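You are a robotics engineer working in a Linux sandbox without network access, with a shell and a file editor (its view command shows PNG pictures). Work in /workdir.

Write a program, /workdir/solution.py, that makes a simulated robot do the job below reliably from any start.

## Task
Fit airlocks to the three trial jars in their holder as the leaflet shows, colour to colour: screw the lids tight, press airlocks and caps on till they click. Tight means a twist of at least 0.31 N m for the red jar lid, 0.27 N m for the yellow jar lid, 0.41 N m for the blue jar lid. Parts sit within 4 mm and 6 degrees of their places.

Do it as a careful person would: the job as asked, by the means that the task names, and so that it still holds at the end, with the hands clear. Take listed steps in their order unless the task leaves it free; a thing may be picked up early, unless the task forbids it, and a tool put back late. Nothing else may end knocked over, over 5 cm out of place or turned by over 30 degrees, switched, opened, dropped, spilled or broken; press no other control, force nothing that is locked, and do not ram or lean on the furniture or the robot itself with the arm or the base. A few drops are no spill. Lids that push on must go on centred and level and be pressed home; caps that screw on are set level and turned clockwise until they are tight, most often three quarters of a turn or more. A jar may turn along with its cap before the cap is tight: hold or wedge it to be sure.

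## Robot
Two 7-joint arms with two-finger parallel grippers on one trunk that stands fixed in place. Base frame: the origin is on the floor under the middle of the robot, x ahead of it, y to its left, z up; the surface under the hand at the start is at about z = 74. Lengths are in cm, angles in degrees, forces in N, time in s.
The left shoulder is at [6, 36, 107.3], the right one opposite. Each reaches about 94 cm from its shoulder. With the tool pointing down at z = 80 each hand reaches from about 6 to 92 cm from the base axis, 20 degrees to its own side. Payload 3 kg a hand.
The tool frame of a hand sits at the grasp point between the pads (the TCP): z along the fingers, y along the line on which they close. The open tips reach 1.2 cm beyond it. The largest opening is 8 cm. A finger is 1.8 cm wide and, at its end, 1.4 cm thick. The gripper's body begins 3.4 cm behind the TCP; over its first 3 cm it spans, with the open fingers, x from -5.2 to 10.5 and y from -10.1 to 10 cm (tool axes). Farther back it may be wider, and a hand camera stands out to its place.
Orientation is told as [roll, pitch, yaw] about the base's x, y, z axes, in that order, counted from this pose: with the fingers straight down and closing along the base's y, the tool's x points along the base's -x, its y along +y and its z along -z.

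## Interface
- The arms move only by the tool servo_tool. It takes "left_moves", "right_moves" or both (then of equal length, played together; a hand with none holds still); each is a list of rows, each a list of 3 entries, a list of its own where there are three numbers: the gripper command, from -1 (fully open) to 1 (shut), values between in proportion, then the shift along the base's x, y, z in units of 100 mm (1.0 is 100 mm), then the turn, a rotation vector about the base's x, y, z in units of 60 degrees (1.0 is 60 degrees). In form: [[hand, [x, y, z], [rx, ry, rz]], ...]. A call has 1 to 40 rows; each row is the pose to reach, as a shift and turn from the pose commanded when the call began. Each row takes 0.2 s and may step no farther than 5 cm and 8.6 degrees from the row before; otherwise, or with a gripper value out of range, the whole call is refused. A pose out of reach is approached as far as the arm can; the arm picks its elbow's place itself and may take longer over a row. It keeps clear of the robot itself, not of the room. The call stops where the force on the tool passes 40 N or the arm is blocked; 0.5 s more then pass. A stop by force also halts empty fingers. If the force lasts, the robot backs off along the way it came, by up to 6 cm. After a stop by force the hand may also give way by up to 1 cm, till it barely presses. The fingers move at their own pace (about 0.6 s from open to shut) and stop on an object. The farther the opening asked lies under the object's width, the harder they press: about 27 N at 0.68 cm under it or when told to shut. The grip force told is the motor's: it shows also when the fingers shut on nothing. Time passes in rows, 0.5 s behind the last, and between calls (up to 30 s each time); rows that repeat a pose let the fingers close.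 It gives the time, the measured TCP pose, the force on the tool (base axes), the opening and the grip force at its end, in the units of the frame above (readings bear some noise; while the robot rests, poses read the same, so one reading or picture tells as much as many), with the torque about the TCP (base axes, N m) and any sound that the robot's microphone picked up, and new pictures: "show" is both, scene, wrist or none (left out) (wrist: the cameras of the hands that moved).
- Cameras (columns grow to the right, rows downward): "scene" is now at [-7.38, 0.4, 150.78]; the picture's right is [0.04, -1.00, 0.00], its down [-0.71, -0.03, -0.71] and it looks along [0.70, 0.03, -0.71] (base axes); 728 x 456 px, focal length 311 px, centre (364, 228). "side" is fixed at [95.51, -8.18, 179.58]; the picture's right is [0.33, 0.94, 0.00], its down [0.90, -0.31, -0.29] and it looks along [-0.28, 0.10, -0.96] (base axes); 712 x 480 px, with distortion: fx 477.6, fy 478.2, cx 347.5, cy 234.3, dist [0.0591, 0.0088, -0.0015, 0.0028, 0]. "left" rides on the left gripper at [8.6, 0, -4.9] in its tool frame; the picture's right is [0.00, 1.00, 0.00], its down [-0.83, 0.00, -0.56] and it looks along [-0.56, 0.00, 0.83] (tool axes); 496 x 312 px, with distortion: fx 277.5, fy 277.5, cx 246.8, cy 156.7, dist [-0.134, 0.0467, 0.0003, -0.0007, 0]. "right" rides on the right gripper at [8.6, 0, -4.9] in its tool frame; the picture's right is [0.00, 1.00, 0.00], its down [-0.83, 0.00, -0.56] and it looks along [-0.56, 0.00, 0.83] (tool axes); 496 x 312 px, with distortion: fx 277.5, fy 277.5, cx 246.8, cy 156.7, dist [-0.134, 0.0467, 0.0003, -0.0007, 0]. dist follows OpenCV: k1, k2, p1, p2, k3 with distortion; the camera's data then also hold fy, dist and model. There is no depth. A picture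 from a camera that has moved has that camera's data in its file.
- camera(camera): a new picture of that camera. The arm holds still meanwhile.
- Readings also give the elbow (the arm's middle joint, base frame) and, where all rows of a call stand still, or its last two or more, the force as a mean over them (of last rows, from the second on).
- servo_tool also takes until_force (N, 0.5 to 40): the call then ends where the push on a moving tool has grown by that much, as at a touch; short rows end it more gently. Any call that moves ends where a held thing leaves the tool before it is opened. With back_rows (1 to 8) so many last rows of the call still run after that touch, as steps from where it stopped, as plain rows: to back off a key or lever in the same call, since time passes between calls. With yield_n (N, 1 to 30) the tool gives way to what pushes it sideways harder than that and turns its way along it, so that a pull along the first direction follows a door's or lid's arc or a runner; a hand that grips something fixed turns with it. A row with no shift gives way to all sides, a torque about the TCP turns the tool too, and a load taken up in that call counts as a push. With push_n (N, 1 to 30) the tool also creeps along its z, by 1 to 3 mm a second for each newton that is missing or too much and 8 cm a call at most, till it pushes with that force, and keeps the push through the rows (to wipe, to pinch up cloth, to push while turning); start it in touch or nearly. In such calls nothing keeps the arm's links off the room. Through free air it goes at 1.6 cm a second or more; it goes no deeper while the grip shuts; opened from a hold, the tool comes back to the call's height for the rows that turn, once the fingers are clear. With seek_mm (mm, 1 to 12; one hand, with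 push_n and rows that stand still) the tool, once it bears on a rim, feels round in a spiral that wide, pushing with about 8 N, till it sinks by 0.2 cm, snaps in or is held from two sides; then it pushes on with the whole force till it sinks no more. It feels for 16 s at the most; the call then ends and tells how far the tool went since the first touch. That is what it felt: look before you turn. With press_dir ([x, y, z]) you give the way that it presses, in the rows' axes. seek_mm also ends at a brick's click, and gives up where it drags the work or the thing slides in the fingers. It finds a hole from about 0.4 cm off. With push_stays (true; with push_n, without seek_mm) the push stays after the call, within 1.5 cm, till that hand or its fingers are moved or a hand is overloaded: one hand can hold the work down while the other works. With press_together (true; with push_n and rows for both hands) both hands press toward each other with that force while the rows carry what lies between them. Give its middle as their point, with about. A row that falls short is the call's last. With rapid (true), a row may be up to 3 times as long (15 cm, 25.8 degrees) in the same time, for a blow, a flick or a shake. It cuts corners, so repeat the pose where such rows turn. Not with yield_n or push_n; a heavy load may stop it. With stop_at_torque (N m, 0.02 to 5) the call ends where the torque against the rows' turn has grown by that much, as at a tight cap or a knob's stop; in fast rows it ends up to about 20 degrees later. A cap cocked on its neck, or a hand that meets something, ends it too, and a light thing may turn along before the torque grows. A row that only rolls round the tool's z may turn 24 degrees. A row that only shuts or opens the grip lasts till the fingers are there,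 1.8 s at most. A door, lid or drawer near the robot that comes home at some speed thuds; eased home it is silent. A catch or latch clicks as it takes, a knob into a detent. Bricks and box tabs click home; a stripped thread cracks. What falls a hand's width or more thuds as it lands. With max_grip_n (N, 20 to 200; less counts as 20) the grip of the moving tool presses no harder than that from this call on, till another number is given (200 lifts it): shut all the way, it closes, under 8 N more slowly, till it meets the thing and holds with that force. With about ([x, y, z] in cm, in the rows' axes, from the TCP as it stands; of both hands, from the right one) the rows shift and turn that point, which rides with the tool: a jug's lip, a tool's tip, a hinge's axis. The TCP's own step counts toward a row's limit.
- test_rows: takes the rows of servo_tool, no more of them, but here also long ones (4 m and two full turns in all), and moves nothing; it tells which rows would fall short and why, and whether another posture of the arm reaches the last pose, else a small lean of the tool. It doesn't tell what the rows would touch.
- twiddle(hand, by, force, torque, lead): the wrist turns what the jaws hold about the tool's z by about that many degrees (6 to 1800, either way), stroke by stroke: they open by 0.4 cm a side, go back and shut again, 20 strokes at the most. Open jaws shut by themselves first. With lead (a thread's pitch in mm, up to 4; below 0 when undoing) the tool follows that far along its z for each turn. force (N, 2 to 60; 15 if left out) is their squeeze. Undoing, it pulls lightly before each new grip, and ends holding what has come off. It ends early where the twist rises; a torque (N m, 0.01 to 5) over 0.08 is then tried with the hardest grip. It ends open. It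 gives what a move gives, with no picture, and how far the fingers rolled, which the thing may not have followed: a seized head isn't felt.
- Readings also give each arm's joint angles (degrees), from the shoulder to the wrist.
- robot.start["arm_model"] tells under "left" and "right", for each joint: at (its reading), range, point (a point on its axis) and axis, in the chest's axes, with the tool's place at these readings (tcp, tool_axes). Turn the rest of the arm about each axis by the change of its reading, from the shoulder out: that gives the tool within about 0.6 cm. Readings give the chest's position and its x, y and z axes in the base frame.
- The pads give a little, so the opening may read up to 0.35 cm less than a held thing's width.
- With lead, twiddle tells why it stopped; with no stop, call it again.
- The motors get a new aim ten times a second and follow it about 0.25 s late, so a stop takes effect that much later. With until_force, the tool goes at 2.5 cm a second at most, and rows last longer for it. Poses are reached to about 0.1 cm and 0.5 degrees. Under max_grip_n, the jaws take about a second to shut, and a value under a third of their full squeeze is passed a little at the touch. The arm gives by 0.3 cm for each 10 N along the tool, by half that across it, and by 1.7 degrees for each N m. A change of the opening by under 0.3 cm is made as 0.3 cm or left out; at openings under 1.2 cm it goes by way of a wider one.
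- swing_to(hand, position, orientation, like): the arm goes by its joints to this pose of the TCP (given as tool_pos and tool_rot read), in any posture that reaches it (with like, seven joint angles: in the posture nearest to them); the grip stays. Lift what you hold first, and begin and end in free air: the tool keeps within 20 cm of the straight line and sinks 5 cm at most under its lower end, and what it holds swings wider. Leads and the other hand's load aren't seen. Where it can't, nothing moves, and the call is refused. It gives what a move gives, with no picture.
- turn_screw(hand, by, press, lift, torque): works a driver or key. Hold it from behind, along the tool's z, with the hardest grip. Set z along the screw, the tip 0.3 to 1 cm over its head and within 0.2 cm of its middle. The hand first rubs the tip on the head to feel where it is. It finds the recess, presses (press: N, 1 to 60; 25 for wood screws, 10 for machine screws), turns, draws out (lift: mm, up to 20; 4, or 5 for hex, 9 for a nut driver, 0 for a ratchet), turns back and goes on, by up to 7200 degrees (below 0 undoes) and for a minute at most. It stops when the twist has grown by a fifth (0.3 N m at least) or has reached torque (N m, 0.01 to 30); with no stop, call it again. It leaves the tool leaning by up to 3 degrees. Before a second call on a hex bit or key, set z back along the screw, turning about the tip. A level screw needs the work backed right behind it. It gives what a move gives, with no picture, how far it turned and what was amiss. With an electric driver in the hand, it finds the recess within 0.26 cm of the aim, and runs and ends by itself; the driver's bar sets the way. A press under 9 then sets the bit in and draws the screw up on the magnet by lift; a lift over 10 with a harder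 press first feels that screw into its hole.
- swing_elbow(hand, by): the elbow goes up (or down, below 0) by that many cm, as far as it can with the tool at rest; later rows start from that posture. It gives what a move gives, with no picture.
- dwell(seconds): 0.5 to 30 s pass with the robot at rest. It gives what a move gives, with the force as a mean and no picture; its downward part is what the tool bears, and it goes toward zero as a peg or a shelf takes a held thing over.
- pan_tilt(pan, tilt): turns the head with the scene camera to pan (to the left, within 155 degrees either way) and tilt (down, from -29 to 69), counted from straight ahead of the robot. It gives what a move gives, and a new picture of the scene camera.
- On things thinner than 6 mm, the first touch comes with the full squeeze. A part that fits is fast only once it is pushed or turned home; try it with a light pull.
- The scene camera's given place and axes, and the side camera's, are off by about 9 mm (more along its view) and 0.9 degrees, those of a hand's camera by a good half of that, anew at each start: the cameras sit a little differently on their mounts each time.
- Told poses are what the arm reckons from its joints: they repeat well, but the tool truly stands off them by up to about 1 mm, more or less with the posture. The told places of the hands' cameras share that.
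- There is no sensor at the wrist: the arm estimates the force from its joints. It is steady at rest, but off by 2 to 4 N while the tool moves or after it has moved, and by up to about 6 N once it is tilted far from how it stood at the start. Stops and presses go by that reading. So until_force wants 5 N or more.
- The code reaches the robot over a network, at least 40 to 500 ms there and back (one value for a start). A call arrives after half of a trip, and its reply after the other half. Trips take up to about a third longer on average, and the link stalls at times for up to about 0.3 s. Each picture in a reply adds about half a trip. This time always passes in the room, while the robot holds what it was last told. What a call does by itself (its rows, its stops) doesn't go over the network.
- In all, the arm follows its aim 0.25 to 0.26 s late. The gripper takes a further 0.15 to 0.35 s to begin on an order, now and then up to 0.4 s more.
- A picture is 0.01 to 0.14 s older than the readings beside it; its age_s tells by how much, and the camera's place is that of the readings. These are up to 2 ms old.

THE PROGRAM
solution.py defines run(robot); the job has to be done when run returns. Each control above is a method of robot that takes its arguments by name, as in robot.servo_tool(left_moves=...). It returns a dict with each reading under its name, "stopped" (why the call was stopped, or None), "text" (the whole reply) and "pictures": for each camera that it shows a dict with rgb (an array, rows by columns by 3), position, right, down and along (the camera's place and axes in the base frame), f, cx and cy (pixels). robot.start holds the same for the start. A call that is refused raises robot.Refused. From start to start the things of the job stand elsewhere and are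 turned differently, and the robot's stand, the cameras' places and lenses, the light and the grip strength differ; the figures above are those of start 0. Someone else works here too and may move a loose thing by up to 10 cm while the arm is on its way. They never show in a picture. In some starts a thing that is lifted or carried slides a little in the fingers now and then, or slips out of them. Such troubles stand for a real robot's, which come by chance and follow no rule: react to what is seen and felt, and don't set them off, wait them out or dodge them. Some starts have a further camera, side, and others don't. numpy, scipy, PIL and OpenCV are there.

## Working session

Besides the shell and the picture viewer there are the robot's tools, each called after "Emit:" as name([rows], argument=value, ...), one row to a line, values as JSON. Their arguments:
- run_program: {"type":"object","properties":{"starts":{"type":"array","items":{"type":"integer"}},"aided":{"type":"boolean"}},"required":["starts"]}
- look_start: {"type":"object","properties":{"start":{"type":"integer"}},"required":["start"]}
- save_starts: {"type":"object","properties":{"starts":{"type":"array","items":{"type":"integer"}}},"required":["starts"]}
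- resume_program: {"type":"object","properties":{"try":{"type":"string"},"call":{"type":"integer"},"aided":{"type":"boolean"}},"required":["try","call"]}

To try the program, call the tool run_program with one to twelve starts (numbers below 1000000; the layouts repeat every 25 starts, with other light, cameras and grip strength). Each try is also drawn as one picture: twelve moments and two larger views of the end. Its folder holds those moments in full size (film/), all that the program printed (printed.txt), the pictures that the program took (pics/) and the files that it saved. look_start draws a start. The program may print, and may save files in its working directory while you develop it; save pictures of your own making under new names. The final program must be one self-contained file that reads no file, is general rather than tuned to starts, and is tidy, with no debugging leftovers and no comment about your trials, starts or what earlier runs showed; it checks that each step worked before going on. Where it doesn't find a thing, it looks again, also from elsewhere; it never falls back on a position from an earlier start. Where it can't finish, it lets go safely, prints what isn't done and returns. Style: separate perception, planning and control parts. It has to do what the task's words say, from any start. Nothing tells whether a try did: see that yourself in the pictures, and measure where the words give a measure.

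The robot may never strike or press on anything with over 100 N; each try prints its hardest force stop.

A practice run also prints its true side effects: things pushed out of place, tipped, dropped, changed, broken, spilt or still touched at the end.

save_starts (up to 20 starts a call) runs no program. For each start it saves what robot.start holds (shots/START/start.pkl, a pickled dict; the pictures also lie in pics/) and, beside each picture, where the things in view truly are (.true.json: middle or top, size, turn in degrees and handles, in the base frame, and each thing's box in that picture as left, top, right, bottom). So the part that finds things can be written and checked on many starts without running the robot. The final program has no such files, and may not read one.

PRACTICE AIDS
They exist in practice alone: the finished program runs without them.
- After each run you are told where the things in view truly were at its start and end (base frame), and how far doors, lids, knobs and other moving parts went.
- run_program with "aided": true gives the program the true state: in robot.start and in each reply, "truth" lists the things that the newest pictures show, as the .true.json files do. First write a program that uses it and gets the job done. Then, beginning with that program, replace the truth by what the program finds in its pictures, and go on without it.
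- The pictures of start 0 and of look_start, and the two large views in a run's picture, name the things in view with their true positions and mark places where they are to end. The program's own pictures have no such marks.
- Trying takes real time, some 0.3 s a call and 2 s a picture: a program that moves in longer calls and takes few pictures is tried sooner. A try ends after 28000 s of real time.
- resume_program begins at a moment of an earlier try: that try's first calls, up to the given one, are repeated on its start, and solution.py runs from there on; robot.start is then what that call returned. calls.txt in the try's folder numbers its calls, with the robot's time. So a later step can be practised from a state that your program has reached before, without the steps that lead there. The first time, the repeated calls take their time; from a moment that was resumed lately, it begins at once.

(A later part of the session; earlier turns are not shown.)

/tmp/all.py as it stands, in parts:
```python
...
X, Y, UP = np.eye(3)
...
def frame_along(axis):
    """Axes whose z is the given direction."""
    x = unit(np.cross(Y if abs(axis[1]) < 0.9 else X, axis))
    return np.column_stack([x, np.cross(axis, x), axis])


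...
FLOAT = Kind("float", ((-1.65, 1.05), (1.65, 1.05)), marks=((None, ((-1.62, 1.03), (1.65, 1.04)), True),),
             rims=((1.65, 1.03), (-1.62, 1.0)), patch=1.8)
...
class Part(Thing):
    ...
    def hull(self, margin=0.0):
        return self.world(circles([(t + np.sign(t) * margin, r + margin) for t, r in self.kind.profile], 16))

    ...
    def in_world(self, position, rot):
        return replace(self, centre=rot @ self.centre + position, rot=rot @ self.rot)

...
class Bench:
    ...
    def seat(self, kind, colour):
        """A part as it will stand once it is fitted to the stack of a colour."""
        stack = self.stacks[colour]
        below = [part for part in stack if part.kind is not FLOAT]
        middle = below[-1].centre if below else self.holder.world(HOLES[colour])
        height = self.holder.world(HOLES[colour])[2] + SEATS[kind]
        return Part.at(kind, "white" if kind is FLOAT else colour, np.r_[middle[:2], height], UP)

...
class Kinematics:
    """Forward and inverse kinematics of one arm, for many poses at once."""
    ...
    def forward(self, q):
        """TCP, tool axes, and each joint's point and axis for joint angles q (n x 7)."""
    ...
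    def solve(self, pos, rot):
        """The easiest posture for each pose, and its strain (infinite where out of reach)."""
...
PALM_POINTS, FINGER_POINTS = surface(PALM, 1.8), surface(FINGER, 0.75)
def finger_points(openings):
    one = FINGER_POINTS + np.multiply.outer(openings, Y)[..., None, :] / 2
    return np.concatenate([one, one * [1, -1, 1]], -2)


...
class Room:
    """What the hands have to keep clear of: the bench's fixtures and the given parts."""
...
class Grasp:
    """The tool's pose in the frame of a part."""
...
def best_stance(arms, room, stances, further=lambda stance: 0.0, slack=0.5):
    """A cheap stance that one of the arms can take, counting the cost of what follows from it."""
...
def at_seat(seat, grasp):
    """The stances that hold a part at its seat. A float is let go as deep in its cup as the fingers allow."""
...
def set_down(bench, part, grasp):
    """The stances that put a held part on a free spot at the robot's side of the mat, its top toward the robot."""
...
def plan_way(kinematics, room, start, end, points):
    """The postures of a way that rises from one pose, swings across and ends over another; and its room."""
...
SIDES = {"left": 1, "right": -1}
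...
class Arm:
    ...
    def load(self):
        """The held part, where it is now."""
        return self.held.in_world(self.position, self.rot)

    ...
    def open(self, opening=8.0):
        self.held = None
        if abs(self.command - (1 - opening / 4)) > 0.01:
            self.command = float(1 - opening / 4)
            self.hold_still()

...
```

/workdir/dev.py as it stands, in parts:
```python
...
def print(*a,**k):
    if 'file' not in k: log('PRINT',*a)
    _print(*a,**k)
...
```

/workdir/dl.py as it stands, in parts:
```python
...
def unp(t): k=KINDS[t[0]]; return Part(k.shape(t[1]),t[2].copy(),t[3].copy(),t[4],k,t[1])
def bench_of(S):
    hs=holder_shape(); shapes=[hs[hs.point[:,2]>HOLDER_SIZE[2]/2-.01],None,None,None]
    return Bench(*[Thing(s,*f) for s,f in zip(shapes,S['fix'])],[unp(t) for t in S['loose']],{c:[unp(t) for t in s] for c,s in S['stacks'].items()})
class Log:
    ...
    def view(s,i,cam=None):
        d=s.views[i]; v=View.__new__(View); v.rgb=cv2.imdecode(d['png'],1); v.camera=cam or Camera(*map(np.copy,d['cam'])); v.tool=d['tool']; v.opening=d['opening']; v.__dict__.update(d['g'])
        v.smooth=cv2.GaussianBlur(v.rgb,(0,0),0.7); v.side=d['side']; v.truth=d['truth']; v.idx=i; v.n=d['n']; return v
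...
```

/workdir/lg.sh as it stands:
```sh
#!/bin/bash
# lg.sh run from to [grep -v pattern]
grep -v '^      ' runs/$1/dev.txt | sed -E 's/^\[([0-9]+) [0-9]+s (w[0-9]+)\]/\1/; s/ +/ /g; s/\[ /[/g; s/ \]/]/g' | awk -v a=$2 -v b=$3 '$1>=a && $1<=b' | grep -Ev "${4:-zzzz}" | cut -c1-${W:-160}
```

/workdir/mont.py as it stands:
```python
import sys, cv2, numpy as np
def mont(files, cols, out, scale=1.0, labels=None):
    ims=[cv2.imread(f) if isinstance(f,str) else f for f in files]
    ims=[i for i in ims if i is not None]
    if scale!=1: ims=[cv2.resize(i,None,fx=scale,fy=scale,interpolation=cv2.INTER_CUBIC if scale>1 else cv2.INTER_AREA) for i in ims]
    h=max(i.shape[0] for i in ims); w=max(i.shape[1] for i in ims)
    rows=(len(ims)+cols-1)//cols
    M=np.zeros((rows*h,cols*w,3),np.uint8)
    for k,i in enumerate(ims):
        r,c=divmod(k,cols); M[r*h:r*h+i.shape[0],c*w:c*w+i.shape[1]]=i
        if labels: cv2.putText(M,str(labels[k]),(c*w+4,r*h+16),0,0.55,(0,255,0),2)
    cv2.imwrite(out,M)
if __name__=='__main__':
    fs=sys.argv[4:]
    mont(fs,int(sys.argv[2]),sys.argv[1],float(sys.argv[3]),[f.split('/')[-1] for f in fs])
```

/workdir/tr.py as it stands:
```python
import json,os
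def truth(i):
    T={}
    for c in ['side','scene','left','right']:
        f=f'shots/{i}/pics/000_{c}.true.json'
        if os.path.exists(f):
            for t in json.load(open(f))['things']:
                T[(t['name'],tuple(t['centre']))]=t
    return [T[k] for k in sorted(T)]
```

```bash
cd /workdir && cat src/9_job.py
```

```text
# ======================================================================== control: handling the parts

ENTERED = {JAR: 0.7, LID: 0.85, AIRLOCK: 0.8, FLOAT: 0.5, CAP: 0.6}  # a part this near its seat has passed the rim
TAPS = np.vstack([np.zeros(3), circles([(0, 0.24)], 6)[[0, 3, 1, 4, 2, 5]]])
PITCH, STROKE = 0.4, 290  # of the lids' thread; of the wrist


class Gone(Mishap):
    """A loose part isn't where it was last seen."""


def look_at_loose(cell, arm, part):
    """Updates a part that the hand stands over; tells whether the plan to take it still holds."""
    view = arm.look()
    seen = see_resting(part, view)
    if seen.rating < LIKELY:
        raise Gone(f"the {part} isn't where it was")
    if part.kind is FLOAT:
        seen = closed_end_up(seen, view)
    same = np.linalg.norm(seen.centre - part.centre) < 0.7 and angle_between(seen.axis, part.axis) < 12
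    part.centre, part.rot = seen.centre, shortest_turn(part.axis, seen.axis) @ part.rot
    return same


def take(cell, part, stance):
    """Picks a part up and gives the arm; None where a closer look calls for another plan."""
    cell.arms[stance.side].open(stance.opening)
    arm = cell.stand_by(stance)
    position, rot = part.local(stance.position), part.rot.T @ stance.rot
    if not look_at_loose(cell, arm, part):
        return None
    position, rot = part.world(position), part.rot @ rot
    arm.move(position + 0.6 * stance.back, rot)
    try:
        if arm.feel(position, 10) > 0.45:
            raise Mishap(f"the hand met something on its way to the {part}")
        arm.shut(stance.grasp.width)
    except Mishap as mishap:
        arm.open(stance.opening)
        arm.move(position + stance.back)
        raise Gone(mishap) from None
    held = part.in_tool(arm.position, arm.rot)
    arm.held = replace(held, centre=held.centre * [1, 0, 1]) if stance.grasp.width == 2 * part.kind.widest else held
    cell.bench.loose.remove(part)
    arm.move(arm.position + 4 * UP)
    return arm


def look_at_held(arm):
    view = arm.look()
    seen = see_held(arm.held, view)
    if seen.rating > LIKELY:
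        arm.held = closed_end_up(seen, view.from_tool()) if seen.kind is FLOAT else seen
    return view


def let_go(arm, stance):
    """Opens the hand and draws it back; gives the part where it was left."""
    part = arm.load
    arm.open(stance.opening)
    arm.move(arm.position + stance.back)
    return part


def put_aside(cell, arm):
    look_at_held(arm)
    stance = best_stance({arm.side: arm.kinematics}, cell.room(), set_down(cell.bench, arm.held, arm.grasp))
    if not stance:
        raise Mishap(f"there is no place to put the {arm.held} down")
    cell.travel(arm, stance.position + 3 * UP, stance.rot, stance.joints)
    arm.feel(stance.position - 0.4 * UP, 6, 0.4)
    part = let_go(arm, stance)
    part.centre[2] = cell.bench.floors(part.centre)[0] + part.kind.reach_down(part.axis[2])
    cell.bench.loose.append(part)


def look_at_stack(cell, colour, view):
    """Updates the thing that the next part of a stack goes on."""
    below = [part for part in cell.bench.stacks[colour] if part.kind is not FLOAT]
    if below:
        seen = see_fitted(below[-1], [view])
        if seen.rating > LIKELY:
            below[-1].centre = seen.centre
    else:
        seen = cell.bench.holder
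        fit([(seen, [view], belief((0.1, 0.1, 0.002), (0.01, 0.01, 0.2)))], (0.6, 0.3))
        seen.rating = rate(seen, [view])
    if seen.rating < 0.2:
        raise Mishap(f"the {colour} stack isn't as it was left")


def wound_back(arm, stance):
    """The same stance with the wrist turned back as far as it goes, ready to screw a lid on."""
    model, joints = arm.kinematics, stance.joints.copy()
    joints[6] = (model.low[6] + 0.25, model.high[6] - 0.25)[int(model.forward(joints)[3][0, 6, 2] > 0)]
    spin = model.forward(joints)[1][0] @ stance.rot.T
    spin = shortest_turn(spin @ UP, UP) @ spin
    middle = stance.position + stance.rot @ arm.held.centre
    return replace(stance, position=middle + spin @ (stance.position - middle), rot=spin @ stance.rot, joints=joints)


def line_up(cell, arm, colour):
    """Brings the held part over its seat, by pictures that show both. Gives the stance that seats it."""
    kind, stance = arm.held.kind, None
    for _ in range(5):
        if not stance:
            stance = best_stance({arm.side: arm.kinematics}, cell.room(), at_seat(cell.bench.seat(kind, colour), arm.grasp))
            if not stance:
                raise Mishap(f"the {arm.held} can't be fitted as it is held")
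            stance = wound_back(arm, stance) if kind is LID else stance
            cell.stand_by(stance)
            rise = (stance.position + stance.rot @ arm.held.centre - cell.bench.seat(kind, colour).centre)[2]
        look_at_stack(cell, colour, look_at_held(arm).without([arm.load.hull(0.1)]))
        tilt = angle_between(arm.load.axis, UP)
        rot = shortest_turn(arm.load.axis, UP) @ arm.rot
        position = cell.bench.seat(kind, colour).centre + rise * UP - rot @ arm.held.centre
        if tilt > 7 or np.linalg.norm(position - stance.position) > 1.0:
            stance = None
            continue
        settled = tilt < 2.5 and np.linalg.norm((position - arm.position)[:2]) < 0.3
        stance = replace(stance, position=position, rot=rot)
        if settled:
            return stance, TOUCH[kind] - rise
        arm.move(position + stance.back - UP, rot)
    raise Mishap(f"the {arm.held} can't be lined up with its seat")


def lower_in(cell, arm, colour):
    """Lowers the held part into its seat, tapping round about where it meets a rim. Gives the stance."""
    kind = arm.held.kind
    for spread in (1, 1.9):
        stance, touch = line_up(cell, arm, colour)
        for tap in TAPS[int(spread > 1):] * spread:
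            arm.move(stance.position + tap + (touch + 0.45) * UP, stance.rot)
            arm.feel(stance.position + tap - (kind is not FLOAT) * 0.3 * UP, 7, 0.3)
            if arm.position[2] - stance.position[2] < ENTERED[kind]:
                return stance
            arm.move(np.r_[arm.position[:2], stance.position[2] + touch + 0.45])
        arm.move(stance.position + stance.back)
    raise Mishap(f"the {arm.held} doesn't go into its seat")


def screw_down(arm):
    """Turns the held lid, stroke by stroke, till it sinks no more and the jar turns along."""
    lid, sunk = arm.held, 0.0
    for stroke in range(4):
        if stroke:
            position = arm.position
            arm.open(7.4)
            arm.roll(-STROKE)
            arm.move(position)
            arm.shut(2 * LID.widest)
            arm.held = lid
        height = arm.position[2]
        arm.roll(STROKE, push_n=9)
        step = height - arm.position[2]
        sunk += step
        if sunk > 0.5 or (sunk > 0.3 and step < 0.5 * PITCH * STROKE / 360):
            return
    if sunk < 0.2:
        raise Mishap(f"the {lid} doesn't take its thread")


def press_home(arm):
    """Presses the held part down till it clicks."""
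    for force in (22, 28, 34):
        if arm.link.sounds:
            return
        arm.feel(arm.position - 1.6 * UP, force, 0.08)
    if not arm.link.sounds:
        raise Mishap(f"the {arm.held} doesn't click")


def fit_held(cell, arm, colour):
    """Fits the held part to a stack, and looks whether it sits as it should."""
    kind = arm.held.kind
    cell.link.sounds.clear()
    stance = lower_in(cell, arm, colour)
    if kind is LID:
        screw_down(arm)
    elif kind in (AIRLOCK, CAP):
        press_home(arm)
    let_go(arm, stance)
    seat = cell.bench.seat(kind, colour)
    seen = best_fit([replace(seat)], [arm.look()], belief(0.3, 3))
    if seen.rating < 0.25 or np.linalg.norm(seen.centre - seat.centre) > 0.7:
        raise Mishap(f"the {seen} isn't seen in its place")
    seat.centre[:2] = seen.centre[:2]
    cell.bench.stacks[colour].append(seat)


def twist_tight(upper, lower, lid, ahead):
    """Turns a lid in small steps against the hand that holds its jar, till both feel enough twist."""
    def turned(degrees):
        return turn(UP, degrees) @ ahead @ tool_axes(180, 18)

    def twist():
        return (upper.read("moment")[2] - lower.read("moment")[2]) / 2

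    position, need = lid.centre + 0.5 * UP, TIGHT[lid.colour]
    for _ in range(16):
        upper.move(position + 1.5 * UP, turned(20))
        if upper.feel(position, 10) > 0.4:
            raise Mishap(f"the hand met something on its way to the {lid}")
        upper.shut(2 * LID.widest)
        idle, felt = twist(), [0.0] * 6
        for degrees in range(15, -26, -5):
            upper.move(position, turned(degrees))
            felt.append(twist() - idle)
            if np.mean(felt[-2:]) > need + 0.15 or np.mean(felt[-6:]) > need + 0.05:
                return
        upper.open(7.4)
    raise Mishap(f"the {lid} doesn't get tight")


def tighten(cell, colour):
    """Tightens a lid with the hand on its side of the robot while the other one holds the jar."""
    lid, ahead = cell.bench.stacks[colour][-1], cell.bench.holder.rot
    upper, lower = sorted(cell.arms.values(), key=lambda arm: -SIDES[arm.side] * lid.centre[1])
    if lower.position[2] > lid.centre[2] + 3:
        cell.park(lower)
    for arm in (upper, lower):
        arm.open(7.4)
    cell.travel(upper, lid.centre + 6.5 * UP, turn(UP, 20) @ ahead @ tool_axes(180, 18))
    look_at_stack(cell, colour, upper.look())
    before, grip = (lid.centre + ahead @ offset for offset in ([-10, 0, 0.5], [-0.7, 0, -2.5]))
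    cell.travel(lower, before, ahead @ tool_axes(0, 90) @ HALF_ROLL)
    lower.move(grip - 4.5 * ahead[:, 0])
    try:
        if lower.feel(grip, 10) > 0.4:
            raise Mishap(f"the hand met something on its way to the {colour} jar")
        lower.shut(2 * JAR.widest)
        twist_tight(upper, lower, lid, ahead)
    finally:
        for arm in (upper, lower):
            arm.open(7.4)
        upper.move(upper.position + 6 * UP)
        lower.move(before)


# ======================================================================== the job

STEPS = (JAR, LID, "tighten", AIRLOCK, FLOAT, CAP)
PATIENCE = 5  # mishaps that one step of one stack may have


class Job:
    """Takes the three stacks through the leaflet's steps, all of them through one step before the next."""

    def __init__(self, robot):
        self.cell = Cell(robot)
        self.tight = set()  # lids
        self.mishaps = Counter()
        self.surveys = 0
        self.in_reach = set()  # parts that the stacks won't wall in

    @property
    def bench(self):
        return self.cell.bench

    def step_of(self, colour):
        stack = self.bench.stacks[colour] if self.bench else []
        return len(stack) + any(part in self.tight for part in stack)

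    def open_steps(self):
        """The next step of each stack that is neither finished nor given up."""
        steps = {colour: self.step_of(colour) for colour in COLOURS}
        return {colour: step for colour, step in steps.items()
                if step < len(STEPS) and self.mishaps[colour, step] < PATIENCE}

    def missing(self):
        """The (kind, colour)s that are neither fitted nor known to lie somewhere."""
        kit = Counter((kind, "white" if kind is FLOAT else colour) for kind in SEATS for colour in COLOURS)
        return list((kit - Counter((part.kind, part.colour) for part in self.bench.parts)).elements())

    def survey(self):
        """Looks at the whole bench, each time from somewhat other places, and farther afield for what is missing."""
        self.surveys += 1
        views = self.cell.survey(aside=(0, 14, -14)[(self.surveys - 1) % 3])
        area = self.bench.holder.world(grid(np.arange(-34, 42, 0.6), np.arange(-66, 66, 0.6), [0]))[:, :2]
        if find_parts(self.bench, views, self.missing(), area):
            for spot in self.bench.holder.world(grid((-18, 16), (40, 12, -12, -40), [-2])):
                views += self.cell.look_round(spot, (0, 120, 240))
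            find_parts(self.bench, views, self.missing(), area)

    def search_near(self, point):
        """Looks for the missing parts round a point, and then everywhere."""
        steps = np.arange(-15, 15, 0.6)
        views = self.cell.look_round(np.r_[point[:2], TABLE + 2])
        if len(views) < 2 or find_parts(self.bench, views, self.missing(), point[:2] + grid(steps, steps)):
            self.survey()

    def plan_move(self, parts):
        """The first of the parts that can be taken and put aside, and the stance for it."""
        for part in parts:
            stance = plan_taking(self.cell.models, self.cell.room(part), part, moving_grasps(part.kind),
                                 partial(set_down, self.bench, part))
            if stance:
                return part, stance, None
        return None

    def plan(self, kind, colours):
        """What to take next, the stance for it, and the stack that it goes to (None: it is put aside)."""
        cell, bench = self.cell, self.bench
        later = [part for part in bench.loose if STEPS.index(part.kind) > STEPS.index(kind) and part not in self.in_reach]
        self.in_reach.update(part for part in later if not walled_in(cell.models, bench, part))
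        early = self.plan_move(part for part in later if part not in self.in_reach)
        if early:
            return early
        parts = [part for part in bench.loose if part.kind is kind and part.colour in (*colours, "white")]
        parts.sort(key=lambda part: (abs(part.axis[2]) > 0.95, -round(part.centre[2]), part.centre[1]))
        for part in parts:
            colour = part.colour if kind is not FLOAT else min(
                colours, key=lambda colour: np.linalg.norm(bench.seat(kind, colour).centre - part.centre))
            stance = plan_taking(cell.models, cell.room(part), part, fitting_grasps(kind),
                                 partial(at_seat, bench.seat(kind, colour)))
            if stance:
                return part, stance, colour
        neighbours = [other for other in bench.loose if other not in parts
                      and any(np.linalg.norm(other.centre - part.centre) < 11 for part in parts)]
        return self.plan_move(parts + neighbours)

    def carry(self, kind, colours):
        """Moves one part, to its stack or aside."""
        plan = self.plan(kind, colours)
        if not plan:
            raise Mishap(f"no {kind.name} for the {' or '.join(colours)} stack is found and in reach")
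        part, stance, colour = plan
        self.working_on = [colour] if colour else colours
        try:
            arm = take(self.cell, part, stance)
        except Gone as gone:
            print(gone)
            self.count_mishap(0.4)
            self.bench.loose.remove(part)
            return self.search_near(part.centre)
        if arm and colour:
            fit_held(self.cell, arm, colour)
        elif arm:
            put_aside(self.cell, arm)
        if not (arm and colour):
            self.count_mishap(0.2)

    def count_mishap(self, weight=1.0):
        for colour in self.working_on:
            self.mishaps[colour, self.step_of(colour)] += weight

    def free_hands(self):
        """Puts down what the hands hold, and opens them."""
        for arm in self.cell.arms.values():
            with suppress(Mishap):
                if arm.held:
                    arm.move(arm.position + 3 * UP)
                    put_aside(self.cell, arm)
            with suppress(Mishap):
                if arm.held:
                    arm.feel(arm.position - 15 * UP, 6)
                arm.open()

    def work(self):
        unsure = True
        while steps := self.open_steps():
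            first = min(steps.values())
            colours = self.working_on = [colour for colour, step in steps.items() if step == first]
            try:
                if unsure:
                    self.survey()
                    unsure = False
                elif STEPS[first] == "tighten":
                    self.working_on = colours[:1]
                    tighten(self.cell, colours[0])
                    self.tight.add(self.bench.stacks[colours[0]][-1])
                else:
                    self.carry(STEPS[first], colours)
            except Mishap as mishap:
                print(mishap)
                self.count_mishap()
                self.free_hands()
                unsure = True

    def finish(self):
        self.free_hands()
        for arm in self.cell.arms.values():
            with suppress(Mishap):
                self.cell.park(arm)
        for colour in COLOURS:
            left = [getattr(step, "name", "lid's tightening") for step in STEPS[self.step_of(colour):]]
            print(f"{colour} stack:", f"not done: {', '.join(left)}" if left else "done")


def run(robot):
    job = Job(robot)
    try:
        job.work()
    finally:
        job.finish()
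```

```bash
cd /workdir && cat dl.py mock.py; ls; ls runs | tail -20
```

```text
import glob,pickle,sys,os
src=''.join(open(f).read() for f in sorted(glob.glob('/workdir/src/*.py')))
open('/tmp/all.py','w').write(src); exec(compile(src,'/tmp/all.py','exec'))
np.set_printoptions(suppress=True,linewidth=200,precision=2)
from mont import mont
KINDS={k.name:k for k in SEATS}
NAMES={'jar':'%s trial jar','lid':'%s jar lid','airlock':'%s airlock','cap':'%s airlock cap'}
def unp(t): k=KINDS[t[0]]; return Part(k.shape(t[1]),t[2].copy(),t[3].copy(),t[4],k,t[1])
def bench_of(S):
    hs=holder_shape(); shapes=[hs[hs.point[:,2]>HOLDER_SIZE[2]/2-.01],None,None,None]
    return Bench(*[Thing(s,*f) for s,f in zip(shapes,S['fix'])],[unp(t) for t in S['loose']],{c:[unp(t) for t in s] for c,s in S['stacks'].items()})
class Log:
    def __init__(s,run): s.__dict__.update(pickle.load(open(f'/workdir/runs/{run}/log.pkl','rb')))
    def view(s,i,cam=None):
        d=s.views[i]; v=View.__new__(View); v.rgb=cv2.imdecode(d['png'],1); v.camera=cam or Camera(*map(np.copy,d['cam'])); v.tool=d['tool']; v.opening=d['opening']; v.__dict__.update(d['g'])
        v.smooth=cv2.GaussianBlur(v.rgb,(0,0),0.7); v.side=d['side']; v.truth=d['truth']; v.idx=i; v.n=d['n']; return v
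def tru(v,p):
    T=[t for t in v.truth or [] if (t['name']=='white float' if p.kind is FLOAT else t['name']==NAMES[p.kind.name]%p.colour)]
    return min(T,key=lambda t:np.linalg.norm(t['centre']-p.centre),default=None)
def overlay(v,things,S=1,col=(0,255,0),r=4):
    im=cv2.resize(v.rgb[:,:,::-1],None,fx=S,fy=S,interpolation=cv2.INTER_CUBIC)
    for t in things:
        _,P,N,_=t.shape.outline(t.centre,t.rot[None],v.position)
        for p in v.project(P[v.shows(P)]): cv2.circle(im,tuple(np.int32(((p+.5)*S-.5)*8)),r,col,-1,cv2.LINE_AA,3)
    return im
def resid(t,V,key,reach=.3,acc=None):
    acc={} if acc is None else acc
    for v in V:
        e=match_edges(t,v,reach)
        if e is None: continue
        for p,n,o,w in zip(t.local(e.point),e.normal@t.rot,e.offset,e.weight):
            if w>.5: acc.setdefault(key(p,n),[]).append(o)
    return acc
def show(acc): return ' '.join(f'{k}:{np.median(a):.3f}~{np.std(a):.2f}({len(a)})' for k,a in sorted(acc.items()) if len(a)>5)
def out(ims,cols,labels=None,name='v/a.png'):
    if os.path.exists(name): os.remove(name)
    mont(ims,cols,name,1.0,labels)
"""kinematic dry run of the job on the true layouts: python3 mock.py sign i..."""
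import sys,time,glob,pickle
src=''.join(open(f).read() for f in sorted(glob.glob('/workdir/src/*.py')))
open('/tmp/all.py','w').write(src); exec(compile(src,'/tmp/all.py','exec'))
np.set_printoptions(suppress=True,linewidth=200,precision=1)
from tr import truth
def scene(i,sign):
    T=truth(i); h=[t['centre'] for t in T if t['name']=='jar holder']
    if not h:
        c=[t['centre'] for t in T if t['name']=='straining cloth']; h=[np.array(c[0])+[-3,51.1,0]]
    h=np.array([h[0][0],h[0][1],76.8]); I=np.eye(3)
    B=Bench(Thing(None,h,I),Thing(None,h+[5,0,-2.3],I),Thing(None,h+[14,-25,-.6],I),Thing(None,h+[29.75,0,10.25],turn(Y,29.5)))
    for t in T:
        n=t['name']; k=FLOAT if 'float' in n else JAR if 'trial' in n else LID if 'lid' in n else CAP if 'cap' in n else AIRLOCK if n.endswith('airlock') else None
        if not k: continue
        c=np.array(t['centre']); tl=t['tilt']
        if tl==0: ax=UP
        elif 80<=tl<=100: ax=turn(UP,t['yaw']+90*sign)@turn(Y,90 if tl==90 else tl)@UP
        else:
            A=[turn(UP,a)@turn(Y,tl)@UP for a in range(0,360,10)]; R=Room(B,[])
            ax=max(A,key=lambda a:R.gap(Part.at(k,'red',c,a).hull()[None],1)[0])
        B.loose.append(Part.at(k,n.split()[0],c,ax))
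    return B
class Robot:
    class Refused(Exception): pass
    def __init__(s,i):
        s.start=pickle.load(open(f'shots/{i}/start.pkl','rb')); s.K={k:Kinematics(s.start,k) for k in SIDES}; s.r={k:v for k,v in s.start.items() if k!='pictures'}; s.n=0; s.notes=[]
        s.q={k:np.radians(s.start[k+'_joint angles']) for k in SIDES}
    def out(s,k):
        p,R=s.K[k].forward(s.q[k])[:2]; s.n+=1
        with warnings.catch_warnings(action='ignore'): s.r.update({k+'_tool_pos':p[0],k+'_tool_rot':Rot.from_matrix(R[0]@TOOL_DOWN).as_euler('xyz',degrees=True),k+'_joint angles':np.degrees(s.q[k]),'stopped':None})
        return dict(s.r)
    def swing_to(s,hand,position,orientation,like): s.q[hand]=np.radians(like); return s.out(hand)
    def servo_tool(s,left_moves=None,right_moves=None,**o):
        k='left' if left_moves else 'right'; rows=left_moves or right_moves; K=s.K[k]; p,R=K.forward(s.q[k])[:2]
        assert len(rows)<=40; last=np.zeros((2,3))
        for g,d,r in rows:
            now=np.array([d,r]); a,b=np.linalg.norm(now-last,axis=1); assert a<=.5 and b<=(24 if a<1e-9 else 8.6)/60 and -1<=g<=1,(a,b); last=now
        for g,d,r in rows[len(rows)%3::3]+rows[-1:]:
            q,ok=K.track(s.q[k][None],p+np.array(d)*10,Rot.from_rotvec(np.array(r)*60,degrees=True).as_matrix()@R,5,False); s.q[k]=q[0]
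        if not ok[0]: s.notes.append(f'short {k} {np.degrees(q[0]).round()} {sys._getframe(4).f_code.co_name}')
        if g<1: s.r[k+'_grip_width']=(1-g)*4
        return s.out(k)
class V:
    def without(s,*a): return s
    def from_tool(s): return s
Arm.look=lambda s:V()
def _shut(s,w): s.command=1.; s.width=s.link.robot.r[s.side+'_grip_width']=s.link.reading[s.side+'_grip_width']=w
Arm.shut=_shut
see_resting=see_held=see_fitted=lambda p,*a:replace(p,rating=1); best_fit=lambda S,*a:replace(S[0],rating=1); closed_end_up=lambda p,v:p
fit=lambda *a:0; rate=lambda *a:1; press_home=lambda a:0
def screw_down(arm): arm.roll(STROKE)
def twist_tight(upper,lower,lid,ahead):
    for a in(20,0,-25): upper.move(lid.centre+.5*UP,turn(UP,a)@ahead@tool_axes(180,18))
def main():
  sign=int(sys.argv[1])
  for i in map(int,sys.argv[2:]):
    R=Robot(i); J=Job(R); B=scene(i,sign); out=[]; t0=time.time(); tp=[0]
    def survey():
        if not J.cell.bench:
            n=len(J.cell.overview(B.holder,0)); J.cell.bench=B
            if n<18: out.append(f'views {n}')
    J.survey=survey; pl=J.plan
    def plan(k,c):
        t=time.time(); r=pl(k,c); tp[0]+=time.time()-t
        if r and (r[2] is None or r[1].cost>2.5):
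            d=B.holder.local(r[0].centre); out.append(f'{"" if r[2] else "STAGE "}{r[0].kind.name}({d[0]:.0f},{d[1]:.0f}) {r[1].cost:.1f}'+(' L' if r[1].grasp.width!=2*r[0].kind.widest else ''))
        if not r: J.mishaps.update({(x,J.step_of(x)):9 for x in c})
        return r
    J.plan=plan; globals()['print']=lambda *a:out.append(' '.join(map(str,a))) if 'done'!=a[-1] else 0
    J.work(); J.finish(); del globals()['print']
    print(i,sign,f'{time.time()-t0:.0f}s plan {tp[0]:.0f}s calls {R.n}',' | '.join(out+R.notes)[:700],flush=True)
if __name__=='__main__': main()
__pycache__
build.sh
cal0.py
cal_s0.pkl
cam0.py
dev.py
devlib.py
dl.py
ex1.py
kin.py
kt.py
lg.sh
lib0.py
mock.py
mont.py
pics
prof.py
runs
shots
solution.py
src
start0
sub.py
t1.py
t10.py
t2.py
t3.py
t4.py
t5.py
t6.py
t7.py
t8.py
t9.py
tr.py
v
008_start0
009_start0
010_start0
011_start0
012_start0
012_start1
012_start2
012_start3
013_start0
013_start1
013_start2
013_start20
013_start3
013_start5
014_start0
015_start0
016_start0
017_start0
018_start16
018_start4
```

```bash
cd /workdir && grep -n "REFUSED" runs/018_start4/dev.txt | cut -c1-400 | head; head -c 600 runs/018_start4/calls.txt; echo; sed -n '545,549p' runs/018_start4/calls.txt | cut -c1-400; W=200 ./lg.sh 018_start4 520 560
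```

```text
258:[547 1068s w1945] REFUSED swing_to was refused: it found no way there; nothing moved
261:[550 1072s w1956] REFUSED swing_to was refused: it found no way there; nothing moved
279:[601 1177s w2113] REFUSED swing_to was refused: it found no way there; nothing moved
282:[603 1179s w2120] REFUSED swing_to was refused: it found no way there; nothing moved
301:[653 1282s w2275] REFUSED swing_to was refused: it found no way there; nothing moved
304:[655 1284s w2283] REFUSED swing_to was refused: it found no way there; nothing moved
323:[706 1390s w2456] REFUSED swing_to was refused: it found no way there; nothing moved
326:[708 1392s w2465] REFUSED swing_to was refused: it found no way there; nothing moved
345:[759 1496s w2620] REFUSED swing_to was refused: it found no way there; nothing moved
348:[761 1498s w2630] REFUSED swing_to was refused: it found no way there; nothing moved
1 1.5 s swing_to
2 4.5 s swing_to
3 5.7 s pan_tilt
4 9.7 s swing_to
5 10.5 s servo_tool
6 12.8 s swing_to
7 13.6 s servo_tool
8 15.1 s swing_to
9 15.9 s servo_tool
10 18.7 s swing_to
11 19.5 s servo_tool
12 21.4 s swing_to
13 22.3 s servo_tool
14 24.5 s swing_to
15 25.3 s servo_tool
16 27.9 s swing_to
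17 28.8 s servo_tool
18 31.6 s swing_to
19 32.4 s servo_tool
20 34.1 s swing_to
21 35.0 s servo_tool
22 36.8 s swing_to
23 41.0 s swing_to
24 41.8 s servo_tool
25 44.0 s swing_to
26 44.8 s servo_tool
27 46.4 s swing_to
28 47.1 s servo_tool
29 50.0 s swing_to
30 50.8 s servo_tool
31 52.7 s swing_t
545 1064.8 s servo_tool
546 1065.6 s servo_tool
547 1068.4 s servo_tool
548 1070.5 s servo_tool
549 1071.5 s servo_tool
522 rest v136 red airlock r0.61 at [73.01 -24.02 79.37] t0.9 ERR[0.01 -0.02 0.07] t0 moved [-0.05 0.04 0.06] 1
524 feel 10 short 0.05 [73. -24.07 81.72] F [-0.3 -0.6 1.2] None
525 shut 3.25/3.30 F28.8
530 held v137 red airlock r0.64 at [59.72 10.07 94.09] t0.2 ERR[-0.08 -0.13 0.19] t1 moved [0.1 -0.01 -0.2] 0.3 w3.25
530 base v137 red lid r0.81 at [59.94 10.23 86.61] t0.1 ERR[-0.06 -0.07 0.01] t0 moved [0.17 -0.09 0.]
532 feel 7 short 0.69 [60.03 10.42 92.22] F [-4.6 -0.3 -0.3] red airlock r0.64 at [59.96 10.26 89.99] t0.2 ERR[-0.04 -0.14 0.19] t1
533 heard snap
533 feel 22 short 1.46 [60.04 10.37 92.08] F [-4.5 -0.8 0.6] red airlock r0.64 at [59.97 10.23 89.85] t0.2 ERR[-0.13 -0.17 0.15] t0
536 check v138 red airlock r0.49 at [59.99 10.27 89.7] t1.7 ERR[-0.01 -0.03 0.1] t0
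536 PLAN 2.5s blue airlock -> None right cost 1.21 open 4.9 w3.3 off [0.7 0. -0.8] slant 70 lean 21
541 rest v139 blue airlock r0.69 at [69.85 -15.47 76.71] t92.6 ERR[0.05 -0.17 0.01] t90 moved [-0.1 -0.01 0.06] 4
543 feel 10 short 0.07 [69.84 -14.73 77.45] F [-0.5 -0.7 -1.] None
544 shut 3.22/3.30 F28.9
546 held v140 blue airlock r0.71 at [69.86 -15.39 80.72] t93.8 ERR[0.06 0.01 0.12] t90 moved [0.13 0.01 -0.03] 1.1 w3.22
547 REFUSED swing_to was refused: it found no way there; nothing moved
547 PRINT swing_to was refused: it found no way there; nothing moved
550 held v141 blue airlock r0.65 at [69.84 -15.36 104.4] t92.5 ERR[0.04 -0.06 0.3] t90 moved [0.02 0.03 -0.11] 1.2 w3.22
550 REFUSED swing_to was refused: it found no way there; nothing moved
551 feel 6 short 0.08 [69.89 -14.66 90.04] F [-1.4 -1.4 -1.4] blue airlock r0.65 at [69.88 -15.31 89.45] t92.5 ERR[-0.02 -0.01 0.25] t90
```

```bash
cd /workdir && cat > t11.py <<'E'
from dl import *
L=Log('018_start4')
start=pickle.load(open('shots/4/start.pkl','rb'))
K={s:Kinematics(start,s) for s in SIDES}
print(np.degrees(K['right'].low),np.degrees(K['right'].high))
for n,vi in((536,140),):
    S=[s for s in L.states if s['n']==n][0]; B=bench_of(S)
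    r=[r for r in L.recs if r[0]=='held' and r[3]==vi][0]; held=unp(r[2]); v=L.view(vi)
    B.loose=[p for p in B.loose if np.linalg.norm(p.centre-held.in_world(*v.tool).centre)>5]
    axes=frame_along(held.axis); g=Grasp(-held.centre@axes,axes.T,3.22)
    room=Room(B,B.parts)
    st=best_stance({'right':K['right']},room,set_down(B,held,g))
    q0=K['right'].solve(*v.tool)[0][0]
    pts=np.vstack([PALM_POINTS,finger_points(3.2),held.hull()])
    stops,free=plan_way(K['right'],room,(*v.tool,q0),(st.position+3*UP,st.rot,st.joints),pts)
    print(np.degrees(stops),free,K['right'].forward(stops)[0])
    q=np.linspace(stops[0],stops[1],11); P,R,pt,ax=K['right'].forward(q); print(np.c_[P,pt[:,3],pt[:,5]])
    print(S['reading']['left_tool_pos'],S['reading']['left_elbow'])
E
python3 t11.py; W=200 ./lg.sh 018_start4 760 1100 'rest|base|feel|shut' | head -70
```

```text
[-164.  -99. -164.    6. -164.  -33. -209.] [164.  99. 164. 174. 164. 179. 119.]
[[  18.41   17.4    -2.85  108.04   27.88   41.08   96.42]
 [  72.33   46.12   -0.88   59.38  -18.61   69.4  -102.45]] 3.0 [[ 69.88 -14.76 102.  ]
 [ 35.62  36.92 102.  ]]
[[ 69.88 -14.76 102.    22.55 -30.92 134.99  57.34 -21.39 119.46]
 [ 68.93  -8.15 102.05  23.24 -28.81 134.09  57.41 -15.73 119.83]
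 [ 67.28  -1.73 102.03  23.62 -26.55 133.12  56.77  -9.96 120.14]
 [ 65.     4.43 101.97  23.69 -24.19 132.08  55.4   -4.19 120.4 ]
 [ 62.13  10.28 101.88  23.41 -21.78 130.99  53.3    1.49 120.61]
 [ 58.74  15.77 101.79  22.79 -19.36 129.83  50.49   6.97 120.78]
 [ 54.88  20.87 101.72  21.83 -16.98 128.62  46.99  12.16 120.9 ]
 [ 50.6   25.56 101.68  20.52 -14.7  127.35  42.84  16.98 120.97]
 [ 45.94  29.82 101.71  18.9  -12.56 126.03  38.09  21.33 121.01]
 [ 40.93  33.61 101.81  16.97 -10.61 124.67  32.82  25.13 121.  ]
 [ 35.62  36.92 102.    14.76  -8.89 123.26  27.08  28.33 120.95]]
[36.06, 55.99, 107.96] [-6.51, 35.88, 137.49]
761 held v225 blue airlock r0.65 at [70.1 -15.27 104.84] t92.5 ERR[-0. 0.03 0.34] t90 moved [0.13 0.02 -0.1] 1.0 w3.17
761 REFUSED swing_to was refused: it found no way there; nothing moved
763 heard thud
801 find_parts 12s v226..243 missing [] 
801 PLAN 0.8s white float -> yellow right cost 2.44 open 3.7 w2.1 off [0.7 0. 1.2] slant 70 lean 20
809 way 0.2s free 3.0 n2
814 held v245 white float r0.75 at [60.71 -0.45 97.55] t10.7 ERR[0.21 -0.25 -0.15] t179 moved [0.16 0.03 -0.21] 10.9 w1.98
814 hollow v245 end-1 0.15
816 held v246 white float r0.66 at [60.06 0.65 97.68] t2.2 ERR[0.16 -0.25 -0.12] t170 moved [0.01 0.01 -0.04] 2.4 w1.98
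816 hollow v246 end-1 0.18
818 held v247 white float r0.66 at [60.53 0.29 96.65] t0.4 ERR[0.23 -0.31 -0.15] t171 moved [0.01 -0.01 0.01] 0.1 w1.98
818 hollow v247 end-1 0.15
820 held v248 white float r0.58 at [60.03 0.79 96.62] t0.1 ERR[0.23 -0.31 -0.18] t172 moved [0. -0. -0.05] 0.0 w1.98
820 hollow v248 end-1 0.11
820 PRINT the white float can't be fitted as it is held
822 held v249 white float r0.68 at [59.96 0.84 99.65] t179.5 ERR[0.16 -0.26 -0.15] t172 moved [-0.06 -0. 0.04] 0.5 w1.98
822 hollow v249 end1 0.11
868 find_parts 10s v250..267 missing [] 
868 PLAN 8.5s white float -> yellow left cost 1.72 open 3.7 w2.1 off [0.4 0. 1.7] slant 90 lean 0
870 way 0.1s free 3.0 n2
874 hollow v268 end1 0.20
874 PLAN 9.6s white float -> yellow left cost 1.72 open 3.7 w2.1 off [0.4 0. 1.7] slant 90 lean 1
878 hollow v269 end1 1.08
878 PLAN 10.1s white float -> yellow right cost 1.71 open 3.7 w2.1 off [0.4 0. 1.7] slant 80 lean 10
879 way 0.1s free 3.0 n2
882 way 0.1s free 3.0 n2
890 way 0.5s free 3.0 n2
891 REFUSED swing_to was refused: it found no way there; nothing moved
891 PRINT swing_to was refused: it found no way there; nothing moved
894 held v271 white float r0.63 at [43.15 -26.17 88.72] t84.0 ERR[0.05 -0.07 0.32] t90 moved [0.04 0.06 -0.2] 5.5 w2.0
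894 hollow v271 end-1 0.82
896 way 0.1s free 3.0 n2
937 find_parts 10s v272..289 missing [] 
937 PLAN 8.6s white float -> yellow right cost 1.72 open 3.7 w2.1 off [0.4 0. 1.7] slant 80 lean 10
945 way 0.5s free 3.0 n2
946 REFUSED swing_to was refused: it found no way there; nothing moved
946 PRINT swing_to was refused: it found no way there; nothing moved
948 held v291 white float r0.60 at [43.18 -26.17 88.67] t83.9 ERR[-0.02 -0.07 0.27] t90 moved [0.04 0.03 -0.2] 5.9 w2.0
948 hollow v291 end-1 0.80
950 way 0.1s free 3.0 n2
990 find_parts 10s v292..309 missing [] 
990 PLAN 8.9s white float -> yellow left cost 1.72 open 3.7 w2.1 off [0.4 0. 1.7] slant 90 lean 0
992 way 0.1s free 3.0 n2
996 hollow v310 end1 0.10
1000 way 0.4s free 3.0 n2
1005 held v311 white float r0.83 at [59.75 0.53 97.74] t5.7 ERR[-0.25 -0.47 0.24] t1 moved [0.12 -0.04 -0.39] 5.6 w2.0
1005 hollow v311 end1 0.07
1005 PRINT the yellow stack isn't as it was left
1007 held v312 white float r0.81 at [59.77 0.59 100.72] t5.0 ERR[-0.23 -0.31 0.12] t1 moved [-0.02 -0.02 0.09] 0.8 w2.0
1007 hollow v312 end1 0.09
1049 find_parts 10s v313..330 missing [] 
1049 PLAN 15.2s white float -> yellow right cost 1.36 open 3.7 w2.1 off [0. 0. 1.7] slant 0 lean 0
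1052 hollow v331 end1 0.05
1060 held v332 white float r0.80 at [60.08 0.88 97.73] t2.4 ERR[-0.02 -0.02 0.03] t1 moved [-0.12 0. -0.04] 2.3 w2.03
1060 hollow v332 end1 0.09
1084 held v333 white float r0.76 at [59.81 1.09 97.64] t1.1 ERR[0.01 -0.01 0.04] t1 moved [0.06 0.01 -0.04] 1.3 w2.03
1084 hollow v333 end1 0.10
```

```bash
cd /workdir && cat > t11.py <<'E'
from dl import *
L=Log('018_start4')
start=pickle.load(open('shots/4/start.pkl','rb'))
K={s:Kinematics(start,s) for s in SIDES}
for n,vi in((878,271),):
    S=[s for s in L.states if s['n']==n][0]; B=bench_of(S)
    r=[r for r in L.recs if r[0]=='held' and r[3]==vi][0]; held=unp(r[1]); v=L.view(vi)
    B.loose=[p for p in B.loose if np.linalg.norm((p.centre-held.in_world(*v.tool).centre)[:2])>3]
    axes=frame_along(held.axis); g=Grasp(-held.centre@axes,axes.T,2)
    room=Room(B,B.parts)
    st=best_stance({'right':K['right']},room,at_seat(B.seat(FLOAT,'yellow'),g))
    q0=K['right'].solve(*v.tool)[0][0]
    pts=np.vstack([PALM_POINTS,finger_points(2),held.hull()])
    stops,free=plan_way(K['right'],room,(*v.tool,q0),(st.position+st.back,st.rot,st.joints),pts)
    print(np.degrees(stops),free,K['right'].forward(stops)[0])
    for a,b in pairwise(stops):
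        q=np.linspace(a,b,6); P,R,pt,ax=K['right'].forward(q); print(np.c_[P,R[:,:,2],pt[:,3],pt[:,5]])
    print(S['reading']['left_tool_pos'],S['reading']['left_elbow'])
E
python3 t11.py; sed -n '886,894p' runs/018_start4/calls.txt; grep -n "swing posture" runs/018*/dev.txt | cut -c1-200 | head
```

```text
[[  21.95  -33.49   -6.04  161.42   -8.69   42.87 -157.48]
 [   9.41   40.29    8.46   84.95   64.67   98.4  -127.92]] 3.0 [[ 41.49 -26.11 102.  ]
 [ 60.22   0.5  102.  ]]
[[ 41.49 -26.11 102.     0.17   0.    -0.99  -3.51 -40.76 138.18  29.98 -29.54 121.03]
 [ 45.45 -23.   102.26  -0.05   0.09  -0.99   3.93 -37.2  139.87  37.89 -26.86 123.1 ]
 [ 49.12 -17.53 101.67  -0.26   0.26  -0.93  11.78 -34.27 139.4   45.94 -24.02 122.97]
 [ 52.65 -10.77 100.98  -0.43   0.46  -0.78  19.46 -32.14 136.8   53.67 -21.51 120.72]
 [ 56.26  -4.18 100.98  -0.55   0.66  -0.52  26.4  -30.87 132.28  60.65 -19.76 116.6 ]
 [ 60.22   0.5  102.    -0.6    0.78  -0.18  32.09 -30.44 126.13  66.52 -19.14 110.98]]
[44.71, -26.17, 79.94] [23.41, 11.42, 119.81]
886 1768.5 s servo_tool
887 1769.7 s servo_tool
888 1771.5 s servo_tool
889 1772.7 s servo_tool
890 1773.7 s servo_tool
891 1775.7 s servo_tool
892 1778.2 s servo_tool
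893 1779.3 s servo_tool
894 1780.1 s servo_tool
runs/018_start4/dev.txt:580:[1286 2611s w4544] swing posture differs [-12.   1.   0. 134. -14.  44. -92.] [2.7, 0.8, -14.5, 134.3, -14.2, 43.6, -91.7]
```

```bash
cd /workdir && cat t10.py; cat t9.py; export OMP_NUM_THREADS=1; python3 t10.py 018_start4 018_start16 | cut -c1-700
```

```text
from dl import *
acc={}
for run in sys.argv[1:]:
    L=Log(run); seen=set()
    for tag,a,b,i in L.recs:
        v=L.view(i); p=unp(b)
        if tag=='held': p=p.in_world(*v.tool)
        t=tru(v,p)
        if not t or t['tilt']>2 or np.linalg.norm(t['centre']-p.centre)>.6 or np.linalg.norm(v.position-p.centre)>19: continue
        q=Part.at(p.kind,p.colour,t['centre'],UP)
        fit([(q,[v],belief((.08,.08,.02),1))],(.3,.25))
        resid(q,[v],lambda p,n:(round(float(p[2]),2) if abs(p[2]-np.array([m[0] for _,pr,_ in q.kind.marks for m in pr]+[r[0] for r in q.kind.rims])).min()<.005 else 9,round(float(np.hypot(p[0],p[1])),1),'up' if n[2]>.3 else 'dn' if n[2]<-.3 else 's'),acc=acc.setdefault((p.kind.name,tag in('held',)),{}))
for k in sorted(acc): print(k,show(acc[k]).replace("'",''))
from dl import *
import json,time
def scene_view(run):
    f=sorted(glob.glob(f'runs/{run}/pics/*scene*.png'))[1]; d=json.load(open(f[:-3]+'json')); d['rgb']=cv2.imread(f)[:,:,::-1].copy(); return View(d,Camera())
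for run in sys.argv[1:]:
    L=Log(run); cams={s:Camera() for s in SIDES}; V=[L.view(i,cams[L.views[i]['side']]) for i in range(18)]
    h=find_fixture([scene_view(run)],'wood',HOLDER_SIZE,76.8,grid(np.arange(35,95),np.arange(-45,45)),upright_rots(-90,90,10),8); print(run,h.centre,round(h.rating,2))
    calibrate(h,V); print(h.centre,round(h.rating,2),[(c.offset[:3],np.degrees(c.offset[3:]),c.cast) for c in cams.values()].__repr__().replace('array',''))
    B=find_fixtures(V,h); print(B and [(round(t.rating,2),h.local(t.centre)) for t in(B.mat,B.rack,B.leaflet)])
('airlock', False) (-1.7, 1.6, dn):-0.048~0.07(165) (-1.7, 1.6, s):0.005~0.05(162) (-1.55, 1.6, up):0.143~0.15(10) (3.85, 1.6, s):0.013~0.08(71) (3.85, 1.6, up):0.020~0.07(355) (9, 1.6, s):0.008~0.09(789)
('airlock', True) (-1.7, 1.6, dn):-0.034~0.03(18) (9, 0.4, s):-0.005~0.11(8) (9, 1.6, s):0.031~0.07(12)
('cap', False) (-0.58, 1.9, dn):0.012~0.02(45) (-0.58, 1.9, s):0.034~0.02(20) (0.57, 1.9, s):0.019~0.01(13) (0.57, 1.9, up):0.018~0.01(67) (0.58, 1.9, dn):-0.003~0.07(45) (0.58, 1.9, s):0.049~0.05(34) (0.58, 1.9, up):0.027~0.02(66) (9, 1.9, s):0.046~0.02(20)
('cap', True) (-0.58, 1.9, dn):0.014~0.02(99) (-0.58, 1.9, s):0.039~0.01(6) (0.57, 1.9, up):0.003~0.05(98) (0.58, 1.9, dn):-0.036~0.11(76) (0.58, 1.9, up):0.007~0.06(103)
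('float', False) (-1.62, 1.0, dn):0.000~0.01(7) (-1.62, 1.0, s):0.033~0.01(6) (1.65, 1.0, dn):-0.000~0.09(20) (1.65, 1.0, s):0.018~0.02(7) (1.65, 1.0, up):0.010~0.01(46) (9, 1.0, s):0.036~0.01(48)
('float', True) (-1.62, 1.0, dn):0.002~0.01(17) (1.65, 1.0, dn):-0.022~0.03(20) (1.65, 1.0, up):-0.012~0.02(48) (9, 1.0, s):0.024~0.08(16)
('jar', False) (-5.1, 2.8, s):-0.135~0.15(83) (-0.9, 2.8, dn):-0.014~0.04(52) (-0.9, 2.8, s):-0.009~0.05(74) (1.67, 2.8, s):0.008~0.05(35) (1.67, 2.8, up):0.023~0.05(80) (3.0, 2.8, s):-0.006~0.08(40) (3.0, 2.8, up):-0.020~0.10(15) (4.0, 2.3, s):0.034~0.12(12) (4.0, 2.3, up):0.006~0.12(7) (4.0, 2.4, s):0.055~0.12(14) (4.0, 2.4, up):0.011~0.11(8) (5.4, 2.3, s):-0.062~0.10(10) (5.4, 2.3, up):0.015~0.12(73) (5.4, 2.4, s):0.011~0.05(14) (5.4, 2.4, up):-0.003~0.10(52) (9, 2.3, s):0.001~0.09(29) (9, 2.4, s):0.015~0.07(19) (9, 2.5, up):-0.087~0.12(16) (9, 2.7, up):-0.054~0.10(16) (9, 2.8, s):0.017~0.09(368)
('jar', True) (-5.4, 2.5, dn):-0.071~0.00(7) (-5.1, 2.8, dn):-0.061~0.07(40) (-5.1, 2.8, s):-0.006~0.10(29) (-0.9, 2.8, dn):-0.012~0.09(60) (-0.9, 2.8, s):0.003~0.07(17) (1.67, 2.8, s):0.019~0.01(7) (1.67, 2.8, up):0.012~0.05(50) (9, 2.8, s):0.013~0.09(213)
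('lid', False) (-0.92, 2.7, dn):-0.028~0.03(113) (-0.92, 2.7, s):0.017~0.04(187) (0.59, 2.7, s):0.003~0.02(115) (0.59, 2.7, up):-0.007~0.02(342) (0.62, 2.6, dn):0.088~0.05(129) (0.62, 2.6, s):0.118~0.06(269) (0.62, 2.6, up):0.046~0.03(334) (0.63, 0.9, dn):0.000~0.02(61) (0.63, 0.9, s):0.007~0.01(50) (0.88, 0.9, s):0.024~0.02(36) (0.88, 0.9, up):0.046~0.03(103) (9, 2.7, s):0.047~0.02(106)
('lid', True) (-0.92, 2.7, dn):-0.013~0.04(39) (-0.92, 2.7, s):0.042~0.03(12) (0.59, 2.7, up):-0.028~0.01(22) (0.62, 2.6, dn):0.099~0.06(33) (0.62, 2.6, up):0.005~0.06(23) (0.63, 0.9, dn):0.009~0.01(17) (0.88, 0.9, up):0.074~0.02(20)
```

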